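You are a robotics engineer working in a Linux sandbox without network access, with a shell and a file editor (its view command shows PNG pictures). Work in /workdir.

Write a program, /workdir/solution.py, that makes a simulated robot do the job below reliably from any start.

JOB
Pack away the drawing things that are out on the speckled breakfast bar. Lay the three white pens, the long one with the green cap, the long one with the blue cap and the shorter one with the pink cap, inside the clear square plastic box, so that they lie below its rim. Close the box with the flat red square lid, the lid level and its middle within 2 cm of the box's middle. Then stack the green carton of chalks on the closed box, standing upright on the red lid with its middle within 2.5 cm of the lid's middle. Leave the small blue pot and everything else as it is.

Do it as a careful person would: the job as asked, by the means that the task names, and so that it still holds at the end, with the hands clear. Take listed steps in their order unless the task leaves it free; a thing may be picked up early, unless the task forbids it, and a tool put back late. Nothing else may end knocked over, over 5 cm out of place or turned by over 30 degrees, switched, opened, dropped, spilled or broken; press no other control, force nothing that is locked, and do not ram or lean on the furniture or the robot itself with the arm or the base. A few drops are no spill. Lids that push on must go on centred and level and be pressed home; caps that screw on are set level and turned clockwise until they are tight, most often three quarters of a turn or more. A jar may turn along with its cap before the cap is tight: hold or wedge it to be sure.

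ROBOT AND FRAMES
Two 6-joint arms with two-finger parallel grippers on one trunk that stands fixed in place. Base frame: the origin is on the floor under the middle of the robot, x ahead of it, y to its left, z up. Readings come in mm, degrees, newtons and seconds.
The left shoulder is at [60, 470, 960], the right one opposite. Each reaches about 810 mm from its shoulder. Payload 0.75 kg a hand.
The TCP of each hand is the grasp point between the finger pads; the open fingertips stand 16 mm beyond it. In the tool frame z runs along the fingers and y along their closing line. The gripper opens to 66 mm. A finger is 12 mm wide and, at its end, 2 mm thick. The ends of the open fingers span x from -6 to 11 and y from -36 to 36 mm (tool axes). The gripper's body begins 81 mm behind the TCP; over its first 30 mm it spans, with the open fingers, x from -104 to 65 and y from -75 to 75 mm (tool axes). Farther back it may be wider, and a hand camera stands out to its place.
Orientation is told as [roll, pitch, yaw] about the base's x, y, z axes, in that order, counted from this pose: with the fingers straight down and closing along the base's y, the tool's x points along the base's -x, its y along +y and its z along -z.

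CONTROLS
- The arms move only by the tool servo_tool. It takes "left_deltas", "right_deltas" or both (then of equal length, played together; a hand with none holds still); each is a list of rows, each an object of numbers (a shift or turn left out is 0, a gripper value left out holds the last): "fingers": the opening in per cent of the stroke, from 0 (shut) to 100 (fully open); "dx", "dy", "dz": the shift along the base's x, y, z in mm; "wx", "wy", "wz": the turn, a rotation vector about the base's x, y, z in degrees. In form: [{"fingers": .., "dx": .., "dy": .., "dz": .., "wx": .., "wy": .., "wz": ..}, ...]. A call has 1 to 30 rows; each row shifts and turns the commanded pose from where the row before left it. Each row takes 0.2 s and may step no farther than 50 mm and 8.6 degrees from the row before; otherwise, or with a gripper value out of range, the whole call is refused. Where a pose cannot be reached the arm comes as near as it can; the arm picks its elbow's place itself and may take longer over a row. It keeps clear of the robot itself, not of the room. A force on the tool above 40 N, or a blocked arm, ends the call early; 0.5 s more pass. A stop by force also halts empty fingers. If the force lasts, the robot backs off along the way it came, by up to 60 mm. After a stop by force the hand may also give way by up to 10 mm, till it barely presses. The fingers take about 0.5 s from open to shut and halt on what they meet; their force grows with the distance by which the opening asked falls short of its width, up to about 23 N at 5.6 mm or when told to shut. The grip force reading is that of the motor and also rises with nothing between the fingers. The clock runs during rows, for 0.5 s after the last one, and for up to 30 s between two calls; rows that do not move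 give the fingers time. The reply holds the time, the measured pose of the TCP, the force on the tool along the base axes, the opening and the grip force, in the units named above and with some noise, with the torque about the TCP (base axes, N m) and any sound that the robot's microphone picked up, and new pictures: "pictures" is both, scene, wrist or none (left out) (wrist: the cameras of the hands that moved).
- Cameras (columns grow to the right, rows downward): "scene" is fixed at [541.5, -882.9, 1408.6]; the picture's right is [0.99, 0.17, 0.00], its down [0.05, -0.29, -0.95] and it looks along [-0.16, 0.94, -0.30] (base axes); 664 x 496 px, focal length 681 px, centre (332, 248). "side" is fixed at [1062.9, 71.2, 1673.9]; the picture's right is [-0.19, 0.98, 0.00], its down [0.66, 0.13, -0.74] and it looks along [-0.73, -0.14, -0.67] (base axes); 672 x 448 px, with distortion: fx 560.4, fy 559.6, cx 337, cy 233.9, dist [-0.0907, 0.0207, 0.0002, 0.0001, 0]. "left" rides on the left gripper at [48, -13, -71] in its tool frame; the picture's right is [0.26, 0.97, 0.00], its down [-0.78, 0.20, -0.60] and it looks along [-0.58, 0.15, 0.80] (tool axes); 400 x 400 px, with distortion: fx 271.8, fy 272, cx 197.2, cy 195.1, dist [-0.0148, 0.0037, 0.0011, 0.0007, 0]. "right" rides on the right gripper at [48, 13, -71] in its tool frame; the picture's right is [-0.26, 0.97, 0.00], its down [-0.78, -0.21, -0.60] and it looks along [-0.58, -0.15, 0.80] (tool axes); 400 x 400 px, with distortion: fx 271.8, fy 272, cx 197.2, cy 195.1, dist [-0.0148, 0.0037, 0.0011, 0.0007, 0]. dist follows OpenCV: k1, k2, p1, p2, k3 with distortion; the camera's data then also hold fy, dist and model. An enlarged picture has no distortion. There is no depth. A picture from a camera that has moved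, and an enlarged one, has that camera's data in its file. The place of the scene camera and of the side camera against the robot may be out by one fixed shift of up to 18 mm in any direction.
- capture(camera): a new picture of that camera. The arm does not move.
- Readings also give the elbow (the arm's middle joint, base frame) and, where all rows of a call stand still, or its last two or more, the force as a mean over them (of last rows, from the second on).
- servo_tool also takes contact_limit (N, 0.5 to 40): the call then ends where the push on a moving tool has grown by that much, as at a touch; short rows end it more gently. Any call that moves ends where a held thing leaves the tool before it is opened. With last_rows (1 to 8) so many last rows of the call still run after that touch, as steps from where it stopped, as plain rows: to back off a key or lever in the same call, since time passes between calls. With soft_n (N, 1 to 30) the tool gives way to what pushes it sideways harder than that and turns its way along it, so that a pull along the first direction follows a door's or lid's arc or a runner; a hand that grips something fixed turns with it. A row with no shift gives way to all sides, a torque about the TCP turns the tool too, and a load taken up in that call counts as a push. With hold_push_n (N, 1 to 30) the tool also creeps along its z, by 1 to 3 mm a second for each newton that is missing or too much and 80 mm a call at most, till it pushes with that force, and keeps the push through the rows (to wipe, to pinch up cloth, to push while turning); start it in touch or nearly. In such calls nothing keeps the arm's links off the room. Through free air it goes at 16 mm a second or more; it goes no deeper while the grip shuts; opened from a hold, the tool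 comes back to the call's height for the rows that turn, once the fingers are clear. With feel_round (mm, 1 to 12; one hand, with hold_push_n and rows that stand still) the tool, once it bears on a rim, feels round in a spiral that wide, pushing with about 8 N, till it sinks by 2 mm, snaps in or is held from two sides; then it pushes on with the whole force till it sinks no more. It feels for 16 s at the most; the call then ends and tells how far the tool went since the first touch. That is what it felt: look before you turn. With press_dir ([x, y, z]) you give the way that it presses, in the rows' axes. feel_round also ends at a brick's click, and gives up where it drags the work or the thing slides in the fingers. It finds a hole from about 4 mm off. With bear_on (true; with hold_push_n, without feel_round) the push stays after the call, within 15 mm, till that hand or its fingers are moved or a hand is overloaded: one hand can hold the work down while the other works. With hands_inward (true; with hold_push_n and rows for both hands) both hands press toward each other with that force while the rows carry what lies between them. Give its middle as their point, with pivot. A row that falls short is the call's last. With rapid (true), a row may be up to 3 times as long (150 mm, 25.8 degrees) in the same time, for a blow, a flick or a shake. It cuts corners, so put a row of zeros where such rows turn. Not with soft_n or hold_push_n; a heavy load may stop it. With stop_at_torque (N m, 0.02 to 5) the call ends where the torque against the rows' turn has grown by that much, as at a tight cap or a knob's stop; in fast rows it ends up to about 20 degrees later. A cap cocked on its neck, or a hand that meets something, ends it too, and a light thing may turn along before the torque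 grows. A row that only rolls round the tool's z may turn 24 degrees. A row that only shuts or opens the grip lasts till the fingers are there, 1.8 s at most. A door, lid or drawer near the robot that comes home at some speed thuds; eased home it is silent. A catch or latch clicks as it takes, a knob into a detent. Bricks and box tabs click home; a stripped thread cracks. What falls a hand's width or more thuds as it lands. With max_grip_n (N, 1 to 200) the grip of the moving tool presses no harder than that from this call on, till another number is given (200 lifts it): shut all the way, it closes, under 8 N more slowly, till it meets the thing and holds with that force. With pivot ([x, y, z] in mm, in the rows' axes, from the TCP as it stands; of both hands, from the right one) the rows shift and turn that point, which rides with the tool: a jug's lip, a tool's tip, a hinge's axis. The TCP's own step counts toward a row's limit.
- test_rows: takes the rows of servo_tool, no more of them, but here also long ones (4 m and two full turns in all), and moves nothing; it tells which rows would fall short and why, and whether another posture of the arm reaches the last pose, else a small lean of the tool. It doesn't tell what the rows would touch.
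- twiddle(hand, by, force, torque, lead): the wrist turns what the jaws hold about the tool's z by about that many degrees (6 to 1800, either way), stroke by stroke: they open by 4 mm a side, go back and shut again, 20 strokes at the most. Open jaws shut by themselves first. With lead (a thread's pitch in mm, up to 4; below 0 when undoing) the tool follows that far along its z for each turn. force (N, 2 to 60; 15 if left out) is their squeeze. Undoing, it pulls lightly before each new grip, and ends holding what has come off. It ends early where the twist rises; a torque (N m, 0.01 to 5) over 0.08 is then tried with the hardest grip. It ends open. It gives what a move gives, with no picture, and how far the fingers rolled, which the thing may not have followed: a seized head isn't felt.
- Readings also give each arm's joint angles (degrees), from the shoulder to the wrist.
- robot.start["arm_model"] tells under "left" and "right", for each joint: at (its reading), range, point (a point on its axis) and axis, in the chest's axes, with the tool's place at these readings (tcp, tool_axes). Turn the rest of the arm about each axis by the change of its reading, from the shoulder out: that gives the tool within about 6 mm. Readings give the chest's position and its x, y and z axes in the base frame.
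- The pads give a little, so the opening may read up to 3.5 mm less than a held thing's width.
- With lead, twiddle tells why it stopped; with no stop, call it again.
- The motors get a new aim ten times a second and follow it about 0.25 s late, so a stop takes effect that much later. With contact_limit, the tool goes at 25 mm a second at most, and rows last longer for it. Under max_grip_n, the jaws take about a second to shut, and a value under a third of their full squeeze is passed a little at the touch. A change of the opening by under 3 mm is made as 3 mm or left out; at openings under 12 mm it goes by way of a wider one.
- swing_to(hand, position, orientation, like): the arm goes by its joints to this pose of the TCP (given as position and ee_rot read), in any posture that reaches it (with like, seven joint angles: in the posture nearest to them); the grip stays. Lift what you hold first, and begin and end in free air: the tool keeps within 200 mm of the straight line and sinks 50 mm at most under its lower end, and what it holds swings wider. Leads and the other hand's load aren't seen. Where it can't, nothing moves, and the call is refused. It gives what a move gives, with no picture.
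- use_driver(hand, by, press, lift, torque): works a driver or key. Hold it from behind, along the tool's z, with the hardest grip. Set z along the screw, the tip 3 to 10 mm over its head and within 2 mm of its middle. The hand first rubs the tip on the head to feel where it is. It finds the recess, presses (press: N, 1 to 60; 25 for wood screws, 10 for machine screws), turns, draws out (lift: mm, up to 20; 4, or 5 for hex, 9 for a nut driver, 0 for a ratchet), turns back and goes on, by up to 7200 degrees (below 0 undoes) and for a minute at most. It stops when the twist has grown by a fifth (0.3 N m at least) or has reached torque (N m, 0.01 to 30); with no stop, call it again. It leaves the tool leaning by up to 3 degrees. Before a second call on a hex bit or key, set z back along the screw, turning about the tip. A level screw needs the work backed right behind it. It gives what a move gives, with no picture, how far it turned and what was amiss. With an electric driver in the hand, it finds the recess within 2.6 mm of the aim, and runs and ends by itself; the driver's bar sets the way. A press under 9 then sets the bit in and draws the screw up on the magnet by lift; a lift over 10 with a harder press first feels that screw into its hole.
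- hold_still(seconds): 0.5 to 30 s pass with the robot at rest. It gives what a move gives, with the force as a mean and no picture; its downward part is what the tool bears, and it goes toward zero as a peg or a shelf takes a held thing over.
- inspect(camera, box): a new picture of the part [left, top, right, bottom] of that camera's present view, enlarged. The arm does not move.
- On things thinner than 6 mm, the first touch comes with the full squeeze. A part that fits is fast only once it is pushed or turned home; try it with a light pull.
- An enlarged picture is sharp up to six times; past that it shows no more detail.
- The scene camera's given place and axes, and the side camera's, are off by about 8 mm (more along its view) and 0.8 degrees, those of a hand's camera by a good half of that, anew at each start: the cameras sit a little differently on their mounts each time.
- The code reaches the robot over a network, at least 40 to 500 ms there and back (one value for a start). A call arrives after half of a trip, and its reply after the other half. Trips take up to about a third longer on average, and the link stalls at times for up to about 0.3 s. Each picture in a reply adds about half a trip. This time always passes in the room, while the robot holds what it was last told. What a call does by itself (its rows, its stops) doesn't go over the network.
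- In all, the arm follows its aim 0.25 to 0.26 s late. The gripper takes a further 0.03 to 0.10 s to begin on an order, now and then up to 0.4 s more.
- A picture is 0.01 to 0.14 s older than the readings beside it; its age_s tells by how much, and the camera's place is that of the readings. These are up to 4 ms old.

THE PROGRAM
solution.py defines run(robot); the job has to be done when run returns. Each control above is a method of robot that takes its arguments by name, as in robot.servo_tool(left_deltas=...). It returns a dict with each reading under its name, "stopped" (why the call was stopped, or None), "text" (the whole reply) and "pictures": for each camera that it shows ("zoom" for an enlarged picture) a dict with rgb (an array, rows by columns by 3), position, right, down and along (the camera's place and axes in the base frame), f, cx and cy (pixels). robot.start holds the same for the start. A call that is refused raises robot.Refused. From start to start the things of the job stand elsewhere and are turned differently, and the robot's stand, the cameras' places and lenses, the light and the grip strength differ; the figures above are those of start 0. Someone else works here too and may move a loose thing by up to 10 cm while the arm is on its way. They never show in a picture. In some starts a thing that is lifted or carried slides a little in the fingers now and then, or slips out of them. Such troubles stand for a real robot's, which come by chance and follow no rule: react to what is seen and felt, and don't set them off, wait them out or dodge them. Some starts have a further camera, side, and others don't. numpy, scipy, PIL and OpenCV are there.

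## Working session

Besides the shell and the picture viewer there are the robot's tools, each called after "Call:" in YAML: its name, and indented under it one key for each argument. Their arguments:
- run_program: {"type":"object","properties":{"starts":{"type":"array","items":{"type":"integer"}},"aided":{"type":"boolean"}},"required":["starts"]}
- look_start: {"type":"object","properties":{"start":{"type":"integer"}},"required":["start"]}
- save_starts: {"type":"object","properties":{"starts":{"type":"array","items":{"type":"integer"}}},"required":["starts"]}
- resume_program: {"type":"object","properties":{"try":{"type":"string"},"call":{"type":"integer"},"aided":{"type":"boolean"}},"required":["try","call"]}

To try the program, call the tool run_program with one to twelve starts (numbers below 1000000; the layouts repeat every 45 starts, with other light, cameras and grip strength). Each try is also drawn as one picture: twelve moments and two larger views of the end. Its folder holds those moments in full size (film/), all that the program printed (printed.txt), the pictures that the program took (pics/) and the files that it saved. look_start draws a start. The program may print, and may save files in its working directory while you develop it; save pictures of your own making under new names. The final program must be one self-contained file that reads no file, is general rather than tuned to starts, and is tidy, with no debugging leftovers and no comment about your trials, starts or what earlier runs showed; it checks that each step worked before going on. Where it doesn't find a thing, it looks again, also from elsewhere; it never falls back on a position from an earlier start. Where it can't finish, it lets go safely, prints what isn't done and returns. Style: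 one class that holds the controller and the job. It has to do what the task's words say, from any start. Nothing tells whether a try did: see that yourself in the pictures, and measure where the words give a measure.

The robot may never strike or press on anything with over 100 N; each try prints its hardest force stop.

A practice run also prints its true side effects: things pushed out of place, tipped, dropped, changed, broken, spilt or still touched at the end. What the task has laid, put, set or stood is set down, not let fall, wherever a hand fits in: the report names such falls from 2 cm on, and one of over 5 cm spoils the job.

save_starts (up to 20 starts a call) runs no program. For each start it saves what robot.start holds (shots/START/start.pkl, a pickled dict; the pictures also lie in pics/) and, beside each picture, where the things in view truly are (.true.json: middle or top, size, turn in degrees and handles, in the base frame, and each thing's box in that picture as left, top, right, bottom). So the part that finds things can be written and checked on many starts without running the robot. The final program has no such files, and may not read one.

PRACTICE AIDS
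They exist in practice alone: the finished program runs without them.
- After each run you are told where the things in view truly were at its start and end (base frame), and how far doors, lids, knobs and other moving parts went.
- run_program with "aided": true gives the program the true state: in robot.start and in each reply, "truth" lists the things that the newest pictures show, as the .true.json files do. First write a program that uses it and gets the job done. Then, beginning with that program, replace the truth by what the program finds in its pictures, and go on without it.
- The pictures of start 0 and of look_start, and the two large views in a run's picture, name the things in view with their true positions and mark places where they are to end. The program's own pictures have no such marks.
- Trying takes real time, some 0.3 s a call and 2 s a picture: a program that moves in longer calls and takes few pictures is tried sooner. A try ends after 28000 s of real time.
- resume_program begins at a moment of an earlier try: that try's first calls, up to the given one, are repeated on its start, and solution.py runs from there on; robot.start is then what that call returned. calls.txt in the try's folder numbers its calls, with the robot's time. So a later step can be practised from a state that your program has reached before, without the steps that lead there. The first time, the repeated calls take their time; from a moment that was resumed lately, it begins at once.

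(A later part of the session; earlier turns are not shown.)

Call:
run_program:
  starts: [0,2,4,6,9,12]
  aided: true

```text
start 0: the program ran to its end; ended at 109 s after 51 calls; force stops 0; side effects: none; picture: runs/006_start0/film.png
truly, at the start (base frame, mm): green felt pen middle [362.0, 70.0, 916.0], turned 90.0 degrees; food box middle [398.0, 181.0, 945.0], turned 98.0 degrees; blue felt pen middle [362.0, 320.0, 916.0], turned 90.0 degrees; pink marker pen middle [550.0, 152.0, 917.0], turned 0.0 degrees; food box lid middle [450.0, -50.0, 966.0], turned 0.0 degrees; chalks box middle [655.0, 96.0, 1000.0], turned 0.0 degrees; dumpling press lever middle [430.0, -539.0, 1023.0], turned to 105.0 degrees (shut 0.0, open 105.0); dumpling press middle [430.0, -642.0, 935.0], turned 0.0 degrees; lettuce heart middle [564.0, -474.0, 942.0], turned 0.0 degrees; lettuce heart middle [571.0, -416.0, 940.0], turned 3.0 degrees; salad board middle [565.0, -440.0, 915.0], turned 0.0 degrees; snack pot middle [450.0, -50.0, 935.0], turned 0.0 degrees; filled dumpling wrapper middle [600.0, -605.0, 931.0], turned 0.0 degrees; blue-sprig dumpling plate middle [600.0, -640.0, 919.0], turned 86.0 degrees; filled dumpling wrapper middle [600.0, -675.0, 931.0], turned 0.0 degrees
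truly, at the end (base frame, mm): green felt pen middle [362.0, 70.0, 916.0], turned 90.0 degrees; food box middle [398.0, 181.0, 945.0], turned 98.0 degrees; blue felt pen middle [362.0, 320.0, 916.0], turned 90.0 degrees; pink marker pen middle [550.0, 152.0, 917.0], turned 0.0 degrees; food box lid middle [450.0, -50.0, 966.0], turned 0.0 degrees; chalks box middle [655.0, 96.0, 1000.0], turned 0.0 degrees; snack pot middle [450.0, -50.0, 935.0], turned 0.0 degrees; bunch of chrysanthemums middle [740.0, -181.0, 1142.0], turned 0.0 degrees
truly, parts that move: dumpling press lever turns from 0 (shut) to 105 (open) degrees: 105 at the start, 105 to 105 on the way, 105 at the end
follow right [ 25. -38. 102.   0. 105.   0.] [-0.4  0.  -0.8 -0.   0.3 -0.4] [ 0.5 -1.1  3.8]
follow left [34.6  3.4 62.2 21.8 91.5 89.3] [ 0.2  0.7 -0.8 -0.9  0.2  0.6] [ 3.5 -0.8 -2.2]
follow left [ 48.8  25.8  31.2   2.8  81.5 161.7] [ 0.4  2.6 -3.7 -1.2  2.6  0.2] [ 2.8 -2.5 -7.3]
follow left [ 59.2  21.1  53.5 -26.3  63.7 150.3] [ 0.3  2.1 -1.1 -0.9  1.3  0.5] [  2.6  -4.3 -14.5]
follow left [ 42.3  -3.2  86.5 -14.8  49.7 135.3] [ 0.1  0.7  0.  -0.9  0.4  0.8] [ 1.9  0.  -6.2]
follow left [  3.5 -11.4  90.9  30.   72.1 120.5] [-0.   0.4 -0.6 -1.   0.6  0.6] [ 1.2  2.7 -0.9]
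follow left [  7.2   1.5  74.9  50.9 104.6  57.8] [-0.5  0.   0.1  0.2 -0.3  0.2] [2.6 2.3 0.1]
follow left [ 43.9  18.9  50.1 -29.9  99.3 -95.3] [-0.4  1.7 -2.4  0.7  1.9 -1.4] [ 1.7 -1.2 -3.4]
follow left [  74.2    9.2   68.6  -48.4   76.  -143.2] [ 0.2  2.  -2.2  0.5  1.5 -1.5] [ 0.  -5.9 -5.6]
follow left [  75.4    9.5   68.   -48.7   78.1 -144.2] [ 0.2  0.1 -0.1 -0.   2.1 -0.2] [-1.7  5.6 -2.6]
follow left [  75.4    9.5   68.   -48.7   78.1 -144.2] [0.1 0.  0.  0.1 0.1 0.3] [-0.8 -0.1 -0.8]
follow left [ 25. -38. 102.   0. 105.   0.] [-1.6 -0.9 -0.3  1.3  0.4 -1.4] [-3.7  1.9  3.9]
follow right [ 48.3  27.9  39.8  27.9  64.7 121.1] [ 0.5  2.1 -2.3 -1.2  1.5  1.4] [  1.3   5.1 -10.5]
follow right [ 56.5   0.1  76.5  -3.3  54.3 146.4] [ 0.4  1.8 -1.  -1.   1.2  0.4] [  3.    5.  -11.2]
follow right [ 54.3  24.4  48.3  -0.8  58.5 116.6] [ 0.3  1.8 -1.7 -0.8  1.6  0.8] [  1.6   3.7 -11. ]
none right 3
none right 4
follow right [49.1 16.3 60.9 38.6 72.3 61.6] [ 0.2  0.4 -0.3 -1.  -0.4  1.1] [ 2.4  1.7 -2.9]
follow right [  60.    28.7   41.2  -30.3   71.2 -106.3] [-0.2  1.3 -1.1  1.2  0.9 -1.2] [ 0.8  2.9 -9.6]
follow right [  60.4    4.9   74.1  -24.9   51.4 -152.3] [-0.1  1.9 -1.1  1.6  1.1 -1.1] [  0.9   6.8 -13.3]
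follow right [  61.8    6.8   72.3  -24.3   53.6 -152.4] [-0.1 -0.3 -1.6  0.1  1.6 -0.2] [ 0.  -3.7 10.9]
follow right [  61.8    6.8   72.3  -24.3   53.6 -152.4] [-0.   1.2 -1.   0.2  0.8 -0.1] [ 2.   3.2 -5.7]
follow right [  61.8    6.8   72.3  -24.3   53.6 -152.4] [ 0.1  1.2  0.6 -0.2 -0.3  0.1] [  1.9   4.2 -14.4]
follow right [  61.8    6.8   72.3  -24.3   53.6 -152.4] [ 0.   0.7 -1.7  0.5  1.4  0. ] [0.5 1.6 2. ]
follow right [  61.8    6.8   72.3  -24.3   53.6 -152.4] [-0.3 -0.1 -0.8  0.6  0.4 -0.6] [ 1.1 -1.2  5. ]
follow right [  61.8    6.8   72.3  -24.3   53.6 -152.4] [-0.  -0.1  0.1  0.   0.1  0.2] [-0.3 -0.7 -0.3]

start 2: the program ran to its end; ended at 81 s after 49 calls; force stops 0; side effects: none; picture: runs/006_start2/film.png
truly, at the start (base frame, mm): green felt pen middle [312.0, -180.0, 916.0], turned 90.0 degrees; food box middle [333.0, -30.0, 945.0], turned -178.0 degrees; blue felt pen middle [312.0, 70.0, 916.0], turned 90.0 degrees; pink marker pen middle [500.0, -98.0, 917.0], turned 0.0 degrees; food box lid middle [400.0, -300.0, 966.0], turned 0.0 degrees; chalks box middle [690.0, -179.0, 1000.0], turned 0.0 degrees; snack pot middle [400.0, -300.0, 935.0], turned 0.0 degrees; bunch of chrysanthemums middle [690.0, -431.0, 1142.0], turned 0.0 degrees
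truly, at the end (base frame, mm): green felt pen middle [312.0, -180.0, 916.0], turned 90.0 degrees; food box middle [333.0, -30.0, 945.0], turned -178.0 degrees; blue felt pen middle [312.0, 70.0, 916.0], turned 90.0 degrees; pink marker pen middle [500.0, -98.0, 917.0], turned 0.0 degrees; food box lid middle [400.0, -300.0, 966.0], turned 0.0 degrees; chalks box middle [690.0, -179.0, 1000.0], turned 0.0 degrees; snack pot middle [400.0, -300.0, 935.0], turned 0.0 degrees
follow left [ 25. -38. 102.   0. 105.   0.] [-0.3 -0.3 -0.4  0.4 -0.  -0.3] [-0.6 -0.4  3.1]
follow right [29.1 -0.3 72.  38.1 91.5 70.4] [ 0.3  0.4 -0.4 -1.  -0.2  0.8] [ 2.6  0.8 -1.9]
follow right [ 36.5 -14.8  82.1  -3.8  76.1 162.7] [ 0.5  1.2 -1.2 -1.   1.5  0.2] [ 1.8  1.3 -2.4]
follow right [ 53.8  18.4  49.2 -18.2  83.4 133.6] [ 0.3  1.1 -0.9 -0.9  0.8  0.2] [ 1.8  1.4 -4.4]
follow right [ 41.8  12.4  60.4   9.8  58.9 129.7] [ 0.4  1.4 -0.5 -1.6  0.7  1.3] [  3.4   2.6 -11.8]
follow right [ 63.   -1.4  82.   -8.8  45.3 163.7] [ 0.3  0.7  0.  -1.   1.   0.7] [ 0.9  0.4 -8.8]
follow right [ 56.1 -30.4 108.6  -0.7  47.2 153.9] [ 1.2  0.2 -0.8 -2.3  1.2  2.3] [-1.6  0.   1.6]
follow right [ 26.4 -14.5  97.2  34.5  50.6 122.8] [-0.1  0.6 -1.  -1.4  0.6  1.5] [ 3.9 -2.  -0.2]
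follow right [ 12.4 -49.3 128.9  48.4  61.4  73.1] [ 0.3 -1.2  0.  -1.1 -0.6  1.2] [-2.1 -2.4  3. ]
follow right [ 16.5 -51.8 128.9  44.6  59.2  78.4] [ 0.3 -0.8 -0.5 -1.5 -0.4  1.3] [-1.  -2.8  4.5]
follow right [ 16.5 -51.8 128.9  44.6  59.2  78.4] [-0.3 -0.6  0.1  0.1 -0.   0.1] [-1.3 -1.3  2. ]
follow right [ 16.5 -51.8 128.9  44.6  59.2  78.4] [-0.1 -0.1  0.1 -0.   0.2 -0. ] [-0.4 -0.4 -0.9]
follow right [ 25. -38. 102.   0. 105.   0.] [-1.4  0.2 -0.6  1.2  0.3 -1.5] [ 0.4 -0.   2.3]
follow left [ 44.3   8.3  69.6  36.4  60.2 107.7] [ 0.3  1.2 -1.1 -1.3  0.8  1.2] [ 2.2 -3.  -7.3]
follow left [ 78.9  29.2  48.7 -24.4  45.4 158. ] [ 0.3  1.6 -1.8  0.   2.1 -0.3] [ -0.7  -2.9 -10.4]
none left 2
follow left [ 45.3  23.6  43.1   9.7  65.  130.3] [ 0.4  2.5 -1.1 -1.   1.   0.9] [  4.3  -6.6 -21.1]
follow left [31.7 22.9 46.  38.8 95.  98.2] [ 0.1  2.1 -1.4 -0.5  0.8  1.1] [  5.5  -2.7 -12.6]
follow left [52.5 21.4 51.  31.  80.4 85.2] [ 0.2  2.  -0.4 -1.   0.3  0.4] [  5.   -4.1 -18.1]
follow left [  65.    26.3   48.   -35.2   70.7 -124.6] [-0.1  1.9 -2.   1.3  1.7 -1.7] [  0.2  -3.6 -10.9]
follow left [ 84.8  15.4  76.3 -66.   58.2 -98.6] [-0.2  1.  -0.5  2.2  0.1 -2.2] [ -0.8  -3.2 -12.1]
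follow left [ 85.7  15.1  77.5 -64.7  58.9 -99.2] [-0.1  1.3 -0.2  0.3  0.3 -0.7] [  1.1  -3.  -11.2]
follow left [ 85.7  15.1  77.5 -64.7  58.9 -99.2] [ 0.1  0.4 -0.2  0.2  0.1 -0.4] [-0.6 -1.5 -3.3]
follow left [ 85.7  15.1  77.5 -64.7  58.9 -99.2] [-0.1 -0.4  0.7 -0.5 -0.5  0.7] [0.5 1.  0. ]

start 4: the program ran to its end; ended at 69 s after 49 calls; force stops 0; side effects: none; picture: runs/006_start4/film.png
truly, at the start (base frame, mm): green felt pen middle [312.0, -130.0, 916.0], turned 90.0 degrees; food box middle [389.0, 11.0, 945.0], turned -7.0 degrees; blue felt pen middle [312.0, 120.0, 916.0], turned 90.0 degrees; pink marker pen middle [500.0, -48.0, 917.0], turned 0.0 degrees; food box lid middle [400.0, -250.0, 966.0], turned 0.0 degrees; chalks box middle [592.0, -93.0, 1000.0], turned 0.0 degrees; snack pot middle [400.0, -250.0, 935.0], turned 0.0 degrees
truly, at the end (base frame, mm): green felt pen middle [312.0, -130.0, 916.0], turned 90.0 degrees; food box middle [389.0, 11.0, 945.0], turned -7.0 degrees; blue felt pen middle [312.0, 120.0, 916.0], turned 90.0 degrees; pink marker pen middle [500.0, -48.0, 917.0], turned 0.0 degrees; food box lid middle [400.0, -250.0, 966.0], turned 0.0 degrees; chalks box middle [592.0, -93.0, 1000.0], turned 0.0 degrees; snack pot middle [400.0, -250.0, 935.0], turned 0.0 degrees; dumpling press lever middle [380.0, -739.0, 1023.0], turned to 105.0 degrees (shut 0.0, open 105.0)
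truly, parts that move: dumpling press lever turns from 0 (shut) to 105 (open) degrees: 105 at the start, 105 to 105 on the way, 105 at the end
follow left [ 25. -38. 102.   0. 105.   0.] [-0.3 -0.  -0.7  0.3  0.3 -0.2] [-0.3  0.1  3.6]
follow right [44.7 14.4 56.9 25.3 90.  78.6] [ 0.1  0.4  0.  -0.8 -0.3  0.6] [ 3.   0.8 -3.9]
follow right [ 32.5 -14.   82.7  11.2  73.6 141.8] [ 0.5  0.9 -1.3 -1.7  1.2  0.9] [ 2.6 -0.9 -0.7]
follow right [ 46.8  13.3  63.5 -14.1  64.6 155. ] [ 0.4  0.8 -0.4 -0.7  1.1  0.1] [-0.6  0.9 -6.4]
follow right [ 46.8  21.4  46.9   5.2  62.7 135.8] [ 0.1  0.7 -0.4 -1.6  0.3  1.1] [ 4.4 -0.8 -5.4]
follow right [ 48.9   9.1  68.8  30.1  55.6 116.1] [ 0.5  1.1 -0.8 -2.   0.3  2. ] [ 2.9  3.3 -8.4]
follow right [ 70.4 -13.8  91.7 -16.1  55.3 163.1] [ 0.8  0.8 -1.3 -1.4  1.5  0.9] [-0.6  2.1  1.6]
follow right [ 52.2  -3.7  81.1   0.6  53.3 141.4] [ 0.3  0.4 -0.7 -1.   0.7  0.9] [ 1.   0.1 -0.3]
follow right [ 48.6 -25.2 101.4   4.   54.7 137.1] [ 0.9  0.1 -0.6 -1.6  1.2  1.6] [-2.2 -0.6  0.6]
follow right [ 52.  -25.3 100.5   0.1  56.6 141.7] [ 0.8 -0.  -0.6 -1.9  1.2  1.2] [-1.  -2.2  1.5]
follow right [ 52.  -25.3 100.5   0.1  56.6 141.7] [ 0.1 -0.1 -0.2 -0.1  0.4  0.2] [-1.1 -0.5  1.4]
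follow right [ 52.  -25.3 100.5   0.1  56.6 141.7] [ 0.1 -0.1  0.2 -0.1 -0.2  0.2] [-0.1  0.2 -0.3]
follow right [ 25. -38. 102.   0. 105.   0.] [-1.7 -0.8 -0.1  3.2  0.4 -1.2] [-6.2  3.7  3.3]
follow left [ 38.5   1.1  79.2  40.8  61.8 100.8] [ 0.7  1.1 -1.2 -1.9  0.7  1.9] [ 0.8 -3.9 -6.2]
follow left [ 54.4  33.8  29.8  25.3  67.5 125. ] [ 0.3  3.5 -5.2 -1.6  3.2  1.9] [  3.   -4.2 -10.9]
follow left [50.8 26.7 44.8 20.3 63.8 89.5] [ 0.3  2.5 -1.5 -1.1  0.8  1.1] [  4.4  -6.2 -19. ]
follow left [ 64.9  27.1  44.2 -29.5  69.3 153.7] [ 0.2  1.9 -2.5  0.3  1.9 -0.7] [ 0.1 -3.4 -6.6]
follow left [ 42.4  14.7  43.8   4.4  89.5 162.6] [ 0.3  2.7 -2.5 -0.1  2.3  0.2] [  3.1  -5.2 -11.6]
follow left [ 72.1  -1.4  78.5 -14.   55.4 160.2] [-0.   1.3 -0.6  0.   0.8 -0.3] [ 1.6 -3.7 -8.8]
follow left [ 50.    1.2  79.1  10.7  45.9 140. ] [-0.   1.3 -0.5 -0.9  0.7  0.8] [  4.5  -2.  -10.2]
follow left [ 52.5  13.5  62.6  12.7  50.5 162. ] [-0.   1.4 -1.5 -0.2  1.6  0.5] [ 1.8 -2.7 -6.7]
follow left [ 53.2  13.2  62.7  11.7  52.2 163.4] [-0.   1.7 -0.4 -0.3 -0.   0.1] [  4.9  -5.2 -14.2]
follow left [ 53.2  13.2  62.7  11.7  52.2 163.4] [ 0.2  0.1 -0.3 -0.6  0.2  0.6] [-0.2 -0.6  0.3]

start 6: the program ran to its end; ended at 85 s after 52 calls; force stops 0; side effects: none; picture: runs/006_start6/film.png
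truly, at the start (base frame, mm): green felt pen middle [312.0, -180.0, 916.0], turned 90.0 degrees; food box middle [361.0, -37.0, 945.0], turned 81.0 degrees; blue felt pen middle [312.0, 70.0, 916.0], turned 90.0 degrees; pink marker pen middle [500.0, -98.0, 917.0], turned 0.0 degrees; food box lid middle [400.0, -300.0, 966.0], turned 0.0 degrees; chalks box middle [667.0, -99.0, 1000.0], turned 0.0 degrees; snack pot middle [400.0, -300.0, 935.0], turned 0.0 degrees
truly, at the end (base frame, mm): green felt pen middle [312.0, -180.0, 916.0], turned 90.0 degrees; food box middle [361.0, -37.0, 945.0], turned 81.0 degrees; blue felt pen middle [312.0, 70.0, 916.0], turned 90.0 degrees; pink marker pen middle [500.0, -98.0, 917.0], turned 0.0 degrees; food box lid middle [400.0, -300.0, 966.0], turned 0.0 degrees; chalks box middle [667.0, -99.0, 1000.0], turned 0.0 degrees; snack pot middle [400.0, -300.0, 935.0], turned 0.0 degrees
0.1  3.4]
follow right [40.   7.5 56.9 26.9 98.1 77.7] [-0.1  0.8 -0.9 -0.3  0.3  0.3] [ 3.6  1.  -2. ]
follow right [ 36.6 -15.   82.3  -3.9  76.  162.8] [ 0.4  1.3 -2.  -1.2  2.   0.4] [ 2.4 -0.4  1.2]
follow right [ 29.    0.8  80.   16.4  61.4 108.6] [ 0.4  0.7  0.2 -1.6  0.4  1.6] [ 1.3 -0.9 -9.5]
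follow right [ 63.7  21.9  52.4 -28.   65.1 152.4] [ 0.5  0.8  0.1 -0.9  0.4  0.4] [-0.9  2.8 -8.6]
follow right [ 52.6  31.7  30.3  13.3  80.9 139.6] [ 0.4  0.6 -0.7 -1.2  1.1  0.8] [-0.6 -0.1 -4.9]
follow right [ 29.3  25.8  30.7  43.8 110.3 107. ] [ 0.2  1.4 -1.6 -0.5  0.3  1.1] [ 4.5  2.7 -4.7]
follow right [ 42.7  11.1  53.    4.5  76.9 151.9] [ 0.2  1.3 -1.6 -1.   1.3  0.2] [ 3.3  0.8 -3.7]
follow right [ 31.    3.8  59.2  19.3  90.6 127.1] [ 0.3  0.6 -0.9 -0.8  0.5  0.3] [ 2.   0.4 -0.7]
follow right [ 32.7   3.7  58.2  17.8  91.4 128.8] [ 0.3  0.2 -0.9 -0.9  0.9  0.2] [-0.6 -1.3  1.8]
follow right [ 32.7   3.7  58.2  17.8  91.4 128.8] [-0.2  0.2 -1.   0.1  0.5  0. ] [ 0.5 -1.1  4.2]
follow right [ 32.7   3.7  58.2  17.8  91.4 128.8] [ 0.3 -0.1  0.1 -0.6 -0.5 -0. ] [0.5 0.9 0.7]
follow right [ 25. -38. 102.   0. 105.   0.] [-2.1 -1.2 -0.2  1.2 -0.3 -1.7] [-2.  -3.1  4.5]
follow left [ 44.4   8.   70.2  36.5  59.8 107.6] [ 0.2  1.3 -1.6 -1.6  1.4  1.7] [ 2.8 -1.9 -5.1]
follow left [ 79.   28.9  49.5 -24.8  45.  158.6] [ 0.1  2.  -1.9 -0.   1.8 -0.6] [  1.4  -4.3 -12.8]
none left 2
follow left [ 45.4  23.1  44.2   9.7  64.3 130.4] [ 0.3  2.3 -0.7 -0.8  0.7  0.6] [  4.9  -6.1 -21.1]
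follow left [31.6 22.3 47.  38.8 94.5 97.9] [ 0.2  0.9 -0.8 -0.7  0.9  0.7] [ 1.4 -0.  -5.4]
follow left [52.4 21.  51.9 31.1 79.9 85. ] [ 0.1  1.6 -0.4 -1.3 -0.   0.3] [  5.8  -3.5 -14.8]
follow left [  65.2   26.5   47.8  -35.4   70.9 -124.5] [-0.1  1.6 -1.5  1.3  1.4 -1.6] [  0.   -3.4 -11.1]
follow left [ 85.   15.6  76.1 -66.   58.5 -98.5] [-0.4  1.7 -0.8  2.  -0.2 -2. ] [  1.   -6.  -15.8]
follow left [ 85.7  15.8  76.8 -64.8  59.  -99.7] [-0.1  0.4 -0.5  0.2  0.1 -0.4] [ 1.2 -1.5 -0.8]
follow left [ 85.7  15.8  76.8 -64.8  59.  -99.7] [ 0.2  0.1 -0.3  0.3  0.3 -0.3] [-1.7 -0.4  0.5]
follow left [ 85.7  15.8  76.8 -64.8  59.  -99.7] [-0.4 -0.4  0.9 -0.3 -0.6  0.4] [ 2.9  2.3 -0.9]
follow left [ 85.7  15.8  76.8 -64.8  59.  -99.7] [-0.2 -0.2 -0.5  0.8  0.4 -1.1] [1.  1.6 2.6]
follow left [ 85.7  15.8  76.8 -64.8  59.  -99.7] [ 0.   0.3 -0.3  0.4 -0.4 -0.3] [-1.2 -2.7 -2. ]
follow left [ 85.7  15.8  76.8 -64.8  59.  -99.7] [ 0.   0.2  0.1 -0.2  0.2  0.3] [ 0.5 -0.1 -2.4]

start 9: the program ran to its end; ended at 96 s after 54 calls; force stops 0; side effects: none; picture: runs/006_start9/film.png
truly, at the start (base frame, mm): green felt pen middle [312.0, -180.0, 916.0], turned 90.0 degrees; food box middle [356.0, -54.0, 945.0], turned -36.0 degrees; blue felt pen middle [312.0, 70.0, 916.0], turned 90.0 degrees; pink marker pen middle [500.0, -98.0, 917.0], turned 0.0 degrees; food box lid middle [400.0, -300.0, 966.0], turned 0.0 degrees; chalks box middle [679.0, -126.0, 1000.0], turned 0.0 degrees; snack pot middle [400.0, -300.0, 935.0], turned 0.0 degrees
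truly, at the end (base frame, mm): green felt pen middle [312.0, -180.0, 916.0], turned 90.0 degrees; food box middle [356.0, -54.0, 945.0], turned -36.0 degrees; blue felt pen middle [312.0, 70.0, 916.0], turned 90.0 degrees; pink marker pen middle [500.0, -98.0, 917.0], turned 0.0 degrees; food box lid middle [400.0, -300.0, 966.0], turned 0.0 degrees; chalks box middle [679.0, -126.0, 1000.0], turned 0.0 degrees; snack pot middle [400.0, -300.0, 935.0], turned 0.0 degrees
follow right [ 44.    7.   62.7 -11.5  70.8 150.3] [ 0.6  1.6 -1.9 -1.3  1.5  0.7] [ 2.4  3.5 -2.6]
follow right [ 41.8  12.3  60.5   9.9  58.8 129.7] [ 0.3  0.8 -0.7 -1.6  0.5  1. ] [ 3.2  0.4 -3.8]
follow right [ 52.5  32.   29.7  13.4  81.1 139.6] [ 0.3  0.5 -0.4 -1.   0.6  0.2] [ 0.   0.1 -4. ]
follow right [ 29.3  25.2  31.7  45.7 113.6  95.3] [-0.2  0.8  0.1 -0.  -0.6 -0.2] [ 6.2  2.  -6.4]
follow right [ 32.7  17.2  43.7  24.6  87.5 123.4] [ 0.1  1.2 -1.  -0.9  0.2  0.2] [ 6.   1.  -5.9]
follow right [ 28.9   1.7  72.   18.7  79.7 134.9] [ 0.5  0.8 -1.1 -1.1  0.7  0.7] [ 2.1  1.3 -1.5]
follow right [ 30.6   1.7  71.3  17.   80.2 137.1] [ 0.2 -0.2  0.2 -0.7  0.6  0.3] [-2.2 -2.3 -1.3]
follow right [ 30.6   1.7  71.3  17.   80.2 137.1] [ 0.2 -0.2 -0.3 -0.3  0.5  0.3] [-1.9 -0.7  2.3]
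follow right [ 30.6   1.7  71.3  17.   80.2 137.1] [-0.1  0.4 -0.2  0.1 -0.1  0.1] [ 2.   0.8 -1. ]
follow right [ 30.6   1.7  71.3  17.   80.2 137.1] [ 0.3  0.4 -0.2 -0.8  0.   0.2] [ 1.2  0.9 -1.9]
follow right [ 30.6   1.7  71.3  17.   80.2 137.1] [ 0.2  0.3 -0.2 -0.   0.2 -0.3] [-0.1  1.2 -1.4]
follow right [ 30.6   1.7  71.3  17.   80.2 137.1] [ 0.1 -0.  -0.   0.   0.2  0.5] [-1.2  0.4  0.4]
follow right [ 25. -38. 102.   0. 105.   0.] [-2.4 -0.8 -0.4  1.8  0.5 -1.8] [-3.4 -2.5  4.3]
follow left [ 44.3   8.1  69.9  36.4  60.1 107.7] [ 0.6  1.1 -1.3 -1.7  0.9  1.5] [ 1.1 -3.4 -5.4]
follow left [ 79.   29.1  49.  -24.6  45.3 158.2] [ 0.4  1.8 -1.9 -0.3  1.8 -0.1] [-1.  -4.1 -9.4]
none left 2
follow left [ 45.3  23.3  43.6   9.7  64.7 130.3] [ 0.3  2.9 -2.2 -0.8  2.2  0.9] [  3.6  -6.  -19.8]
follow left [31.7 22.6 46.4 38.9 94.8 98.1] [ 0.1  1.7 -0.7 -0.5  0.8  0.7] [  3.8  -1.7 -12.9]
follow left [52.5 21.2 51.4 31.1 80.2 85.1] [ 0.2  1.9 -0.4 -1.2  0.1  0.8] [  5.1  -4.4 -17.8]
follow left [  65.1   26.4   47.8  -35.3   70.8 -124.6] [-0.2  1.5 -1.9  1.1  1.1 -1.2] [ 1.3 -3.3 -5.9]
follow left [ 84.9  15.5  76.2 -66.   58.4 -98.6] [-0.1  1.4 -0.1  1.6  0.1 -1.7] [ -1.   -3.9 -16.6]
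follow left [ 85.9  15.2  77.9 -65.2  58.9 -99.3] [-0.   0.5 -0.1  0.4  0.4 -0.3] [ 0.4 -0.2 -5.3]
follow left [ 85.9  15.2  77.9 -65.2  58.9 -99.3] [ 0.   0.3 -0.1  0.4  0.4 -0.3] [ 0.   0.  -3.4]
follow left [ 85.9  15.2  77.9 -65.2  58.9 -99.3] [-0.  -0.1 -0.1 -0.1 -0.2 -0.1] [-0.1 -0.2  2. ]
follow left [ 85.9  15.2  77.9 -65.2  58.9 -99.3] [ 0.  -0.2 -0.1 -0.   0.2  0.1] [-0.1  0.9  2.1]
follow left [ 85.9  15.2  77.9 -65.2  58.9 -99.3] [-0.  -0.2  0.   0.4  0.1  0. ] [-0.2  1.2  0.7]

start 12: the program ran to its end; ended at 94 s after 53 calls; force stops 0; side effects: none; picture: runs/006_start12/film.png
truly, at the start (base frame, mm): green felt pen middle [362.0, -230.0, 916.0], turned 90.0 degrees; food box middle [451.0, -113.0, 945.0], turned -90.0 degrees; blue felt pen middle [362.0, 20.0, 916.0], turned 90.0 degrees; pink marker pen middle [550.0, -148.0, 917.0], turned 0.0 degrees; food box lid middle [450.0, -350.0, 966.0], turned 0.0 degrees; chalks box middle [521.0, -239.0, 1000.0], turned 0.0 degrees; snack pot middle [450.0, -350.0, 935.0], turned 0.0 degrees
truly, at the end (base frame, mm): green felt pen middle [362.0, -230.0, 916.0], turned 90.0 degrees; food box middle [451.0, -113.0, 945.0], turned -90.0 degrees; blue felt pen middle [362.0, 20.0, 916.0], turned 90.0 degrees; pink marker pen middle [550.0, -148.0, 917.0], turned 0.0 degrees; food box lid middle [450.0, -350.0, 966.0], turned 0.0 degrees; chalks box middle [521.0, -239.0, 1000.0], turned 0.0 degrees; snack pot middle [450.0, -350.0, 935.0], turned 0.0 degrees
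  89.3 164. ] [ 0.2  1.9 -1.9 -0.3  1.7 -0.6] [ 2.8  2.9 -5.1]
follow right [ 40.5  -9.8  93.9 -11.2  48.2 130.5] [ 0.4  1.  -0.6 -1.2  1.   1.2] [ 1.8  1.6 -5.2]
follow right [39.   3.6 78.4 14.  50.8 97.1] [ 0.4  0.7 -0.5 -1.3  0.5  1.3] [ 1.4  1.9 -4.4]
follow right [ 43.9  29.8  33.7  18.6  81.5 131.7] [ 0.2  1.  -0.8 -0.3  1.   0.5] [-0.4  1.7 -7.1]
follow right [ 30.7  13.2  47.1  22.6  92.7 136.8] [ 0.7  1.8 -1.6 -0.5  1.   0.8] [ 2.   6.2 -7.9]
follow right [ 40.7  16.8  53.4   6.3  79.4 118.8] [ 0.4  0.9 -0.5 -1.1  0.7  0.4] [ 1.4  0.7 -6. ]
follow right [ 47.6   9.3  64.2 -32.6 111.3 -66.4] [-0.6  0.8 -0.1  1.   0.2 -1.1] [ 1.8  0.9 -6.8]
follow right [ 48.4   9.9  63.5 -31.6 112.9 -66.7] [-0.2  0.1 -1.1 -0.   0.4 -0.7] [ 0.7 -0.5  4.5]
follow right [ 48.4   9.9  63.5 -31.6 112.9 -66.7] [ 0.  -0.  -0.5 -0.   0.1  0.4] [0.  0.3 2.5]
follow right [ 48.4   9.9  63.5 -31.6 112.9 -66.7] [ 0.1 -0.   0.2  0.2 -0.1 -0.8] [-0.7  1.  -1. ]
follow right [ 48.4   9.9  63.5 -31.6 112.9 -66.7] [-0.4  0.  -0.9  0.   0.7 -0.5] [ 0.5 -2.4  3.9]
follow right [ 48.4   9.9  63.5 -31.6 112.9 -66.7] [-0.2 -0.1 -0.2 -0.  -0.   0.3] [ 0.9 -1.2  1.2]
follow right [ 48.4   9.9  63.5 -31.6 112.9 -66.7] [-0.  -0.1  0.4 -0.1 -0.3 -0.7] [ 0.6 -0.1 -1.1]
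follow right [ 25. -38. 102.   0. 105.   0.] [-1.5 -0.7 -0.2  1.5 -0.1 -1.1] [-2.1 -0.5  3.3]
follow left [ 53.3  15.6  60.8   9.9  47.6 153.7] [ 0.4  1.8 -2.  -1.2  2.5  1.3] [  0.6  -4.  -10.8]
none left 1
none left 2
follow left [ 54.9  36.2  28.3  -2.9  66.7 119.1] [ 0.3  2.1 -2.3 -1.1  1.8  0.6] [  1.8  -2.7 -11.8]
follow left [27.9  3.9 75.6 46.  69.5 93.1] [ 0.2  1.6 -1.3 -1.2  0.7  1.1] [ 5.  -2.6 -8.3]
follow left [ 43.4  20.8  52.9  39.   64.1 118.9] [ 0.3  0.6 -0.2 -1.3  0.7  1. ] [ 0.4 -0.9 -8.7]
follow left [ 53.3  27.9  40.    5.9  57.6 146.4] [ 0.1  1.8 -2.3 -0.7  2.   0.5] [ 2.5 -2.2 -7.9]
follow left [  79.7   28.6   55.9  -60.4   57.  -108.9] [-0.2  0.7 -0.9  2.   0.3 -1.8] [ 0.2 -2.2 -7.3]
follow left [  80.4   28.    57.   -59.2   58.  -109.7] [ 0.   1.6 -0.2  0.2  0.6 -0.4] [  1.   -3.3 -16.6]
follow left [  80.4   28.    57.   -59.2   58.  -109.7] [ 0.   0.3  0.3  0.2  0.4 -0.1] [-0.2  0.5 -5.6]
follow left [  80.4   28.    57.   -59.2   58.  -109.7] [ 0.1 -0.2 -0.  -0.2  0.   0.3] [-0.5  0.3  2.2]
follow left [  80.4   28.    57.   -59.2   58.  -109.7] [ 0.1 -0.2 -0.5  0.6 -0.  -1.3] [-1.5 -0.3  4.3]
follow left [  80.4   28.    57.   -59.2   58.  -109.7] [-0.   0.  -0.4  0.5  0.1 -0.3] [-0.3 -0.2  1.2]
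```

```bash
cd /workdir; ls; wc -l src/*.py; cat src/a_head.py
```

```text
__pycache__
ba.py
base.py
base2.py
build.sh
dev1.py
fing.py
fit.py
kin.py
lib.py
main.py
mont.py
pics
runs
shots
solution.py
src
start0
v
  139 src/a_head.py
  321 src/b_kin.py
  232 src/c_map.py
    3 src/z_tail.py
  695 total
"""Pack three pens into a clear box, close it with its lid and stand a carton on top.

The arms' readings are off by degrees, so every hand picture is placed against a map of the
bar's speckles. That calibrates the arms and gives the places of all things in one frame, in
which the bar's top lies at z = BAR. Lengths are in mm, angles in degrees, poses 4 x 4 matrices.
"""
from types import SimpleNamespace as Record

import cv2
import numpy as np
from scipy.spatial.transform import Rotation

HANDS = ("left", "right")
MIRROR = {"left": -1.0, "right": 1.0}
OTHER = {"left": "right", "right": "left"}
UP = np.array([0.0, 0.0, 1.0])
TOOL_DOWN = np.diag([-1.0, 1.0, -1.0])
TOOL_IN_FLANGE = np.array([[0.0, 0.0, 1.0], [0.0, 1.0, 0.0], [-1.0, 0.0, 0.0]])
UPPER_ARM, ELBOW_OFFSET, FOREARM, WRIST = 300.0, 59.55, 300.0, 199.7
JOINT_LOW = np.array([-160.0, -70.0, 24.0, -168.0, 14.0, -168.0])
JOINT_HIGH = np.array([160.0, 64.0, 166.0, 168.0, 120.0, 168.0])
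JOINT_COST = np.array([1.0, 1.0, 0.8, 0.5, 0.6, 0.35])
STROKE, TIP = 66.0, 16.0
FINGER_MIDDLE = 2.5

BAR = 910.0
MAP_ORIGIN, MAP_SHAPE = np.array([150.0, -700.0]), (800, 1300)
PATCH = 13

PENS = {"green": (135.0, 13.0, 38.0), "blue": (135.0, 13.0, 38.0), "pink": (96.0, 14.0, 27.0)}
BOX, BOX_HEIGHT, BOX_WALL, BOX_CORNER = 150.0, 70.0, 3.0, 12.0
LID, PLATE, PLUG, PLUG_DEPTH = 156.0, 7.5, 136.0, 5.5
POT, POT_HEIGHT = 100.0, 50.0
CARTON = np.array([90.0, 40.0, 180.0])


class Trouble(Exception):
    """A step cannot go on as it was planned."""


def about(axis, angle):
    """Rotations about a coordinate axis (0, 1 or 2) by any array of angles."""
    a = np.radians(np.asarray(angle, float))
    i, j = (axis + 1) % 3, (axis + 2) % 3
    m = np.zeros(a.shape + (3, 3))
    m[..., axis, axis] = 1.0
    m[..., i, i] = m[..., j, j] = np.cos(a)
    m[..., j, i] = np.sin(a)
    m[..., i, j] = -np.sin(a)
    return m


def turn(vector):
    return Rotation.from_rotvec(np.radians(vector)).as_matrix()


def turn_of(matrix):
    flat = Rotation.from_matrix(matrix.reshape(-1, 3, 3)).as_rotvec(degrees=True)
    return flat.reshape(matrix.shape[:-1])


def pose(position=(0.0, 0.0, 0.0), rotation=np.eye(3)):
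    position, rotation = np.asarray(position, float), np.asarray(rotation, float)
    t = np.zeros(np.broadcast_shapes(position.shape[:-1], rotation.shape[:-2]) + (4, 4))
    t[..., :3, :3], t[..., :3, 3], t[..., 3, 3] = rotation, position, 1.0
    return t


def moved(t, shift, spin=None):
    """The pose shifted, and turned about its own origin, along the base's axes."""
    rotation = t[..., :3, :3] if spin is None else turn(spin) @ t[..., :3, :3]
    return pose(t[..., :3, 3] + shift, rotation)


def offset(a, b):
    """The shift and the turn that take pose a to pose b, as six numbers."""
    spin = turn_of(b[..., :3, :3] @ np.swapaxes(a[..., :3, :3], -1, -2))
    return np.concatenate([b[..., :3, 3] - a[..., :3, 3], spin], -1)


def carry(t, points):
    """Points given in the frame of t, in the frame that t is given in."""
    return points @ np.swapaxes(t[..., :3, :3], -1, -2) + t[..., None, :3, 3]


def grid(*axes):
    return np.stack(np.meshgrid(*axes, indexing="ij"), -1).reshape(-1, len(axes)).astype(float)


def unit(v):
    return v / np.linalg.norm(v, axis=-1, keepdims=True)


def heading(angle):
    return about(2, angle)[..., 0]


def yaw_of(t):
    return np.degrees(np.arctan2(t[..., 1, 0], t[..., 0, 0]))


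def wrap(angle, period):
    return (angle + period / 2) % period - period / 2


def blur(image, sigma):
    return cv2.GaussianBlur(image, (0, 0), sigma)


def shrink(mask, size):
    return cv2.erode(mask.astype(np.uint8), np.ones((size, size), np.uint8)) > 0


class Packer:
    """The controller of both arms and the job."""

    def __init__(self, robot):
        self.robot = robot
        self.reading = dict(robot.start)
        self.random = np.random.default_rng(1)
        self.shoulder, self.command, self.mount, self.arm_error = {}, {}, {}, {}
        self.lag, self.drift, self.held = {}, {}, {}
        for hand in HANDS:
            joint = robot.start["arm_model"][hand]["point"][1]
            self.shoulder[hand] = np.add(robot.start["chest position"], joint)
            self.command[hand] = self.read_pose(hand)
            self.mount[hand] = np.linalg.inv(self.command[hand]) @ self.camera_pose(
                robot.start["pictures"][hand])
            self.arm_error[hand] = np.zeros(21)
            self.lag[hand] = np.array([[-0.2, -1.0, 0.0, -0.15, -0.15, -0.15],
                                       [0.2, 0.65, 0.9, 0.25, 0.2, 0.15]])
            self.drift[hand] = None
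            self.held[hand] = None
        self.given_mount = {hand: self.mount[hand].copy() for hand in HANDS}
        self.bar_shift = 0.0
        self.edge = 250.0
        self.map = None
        self.things = {}
```

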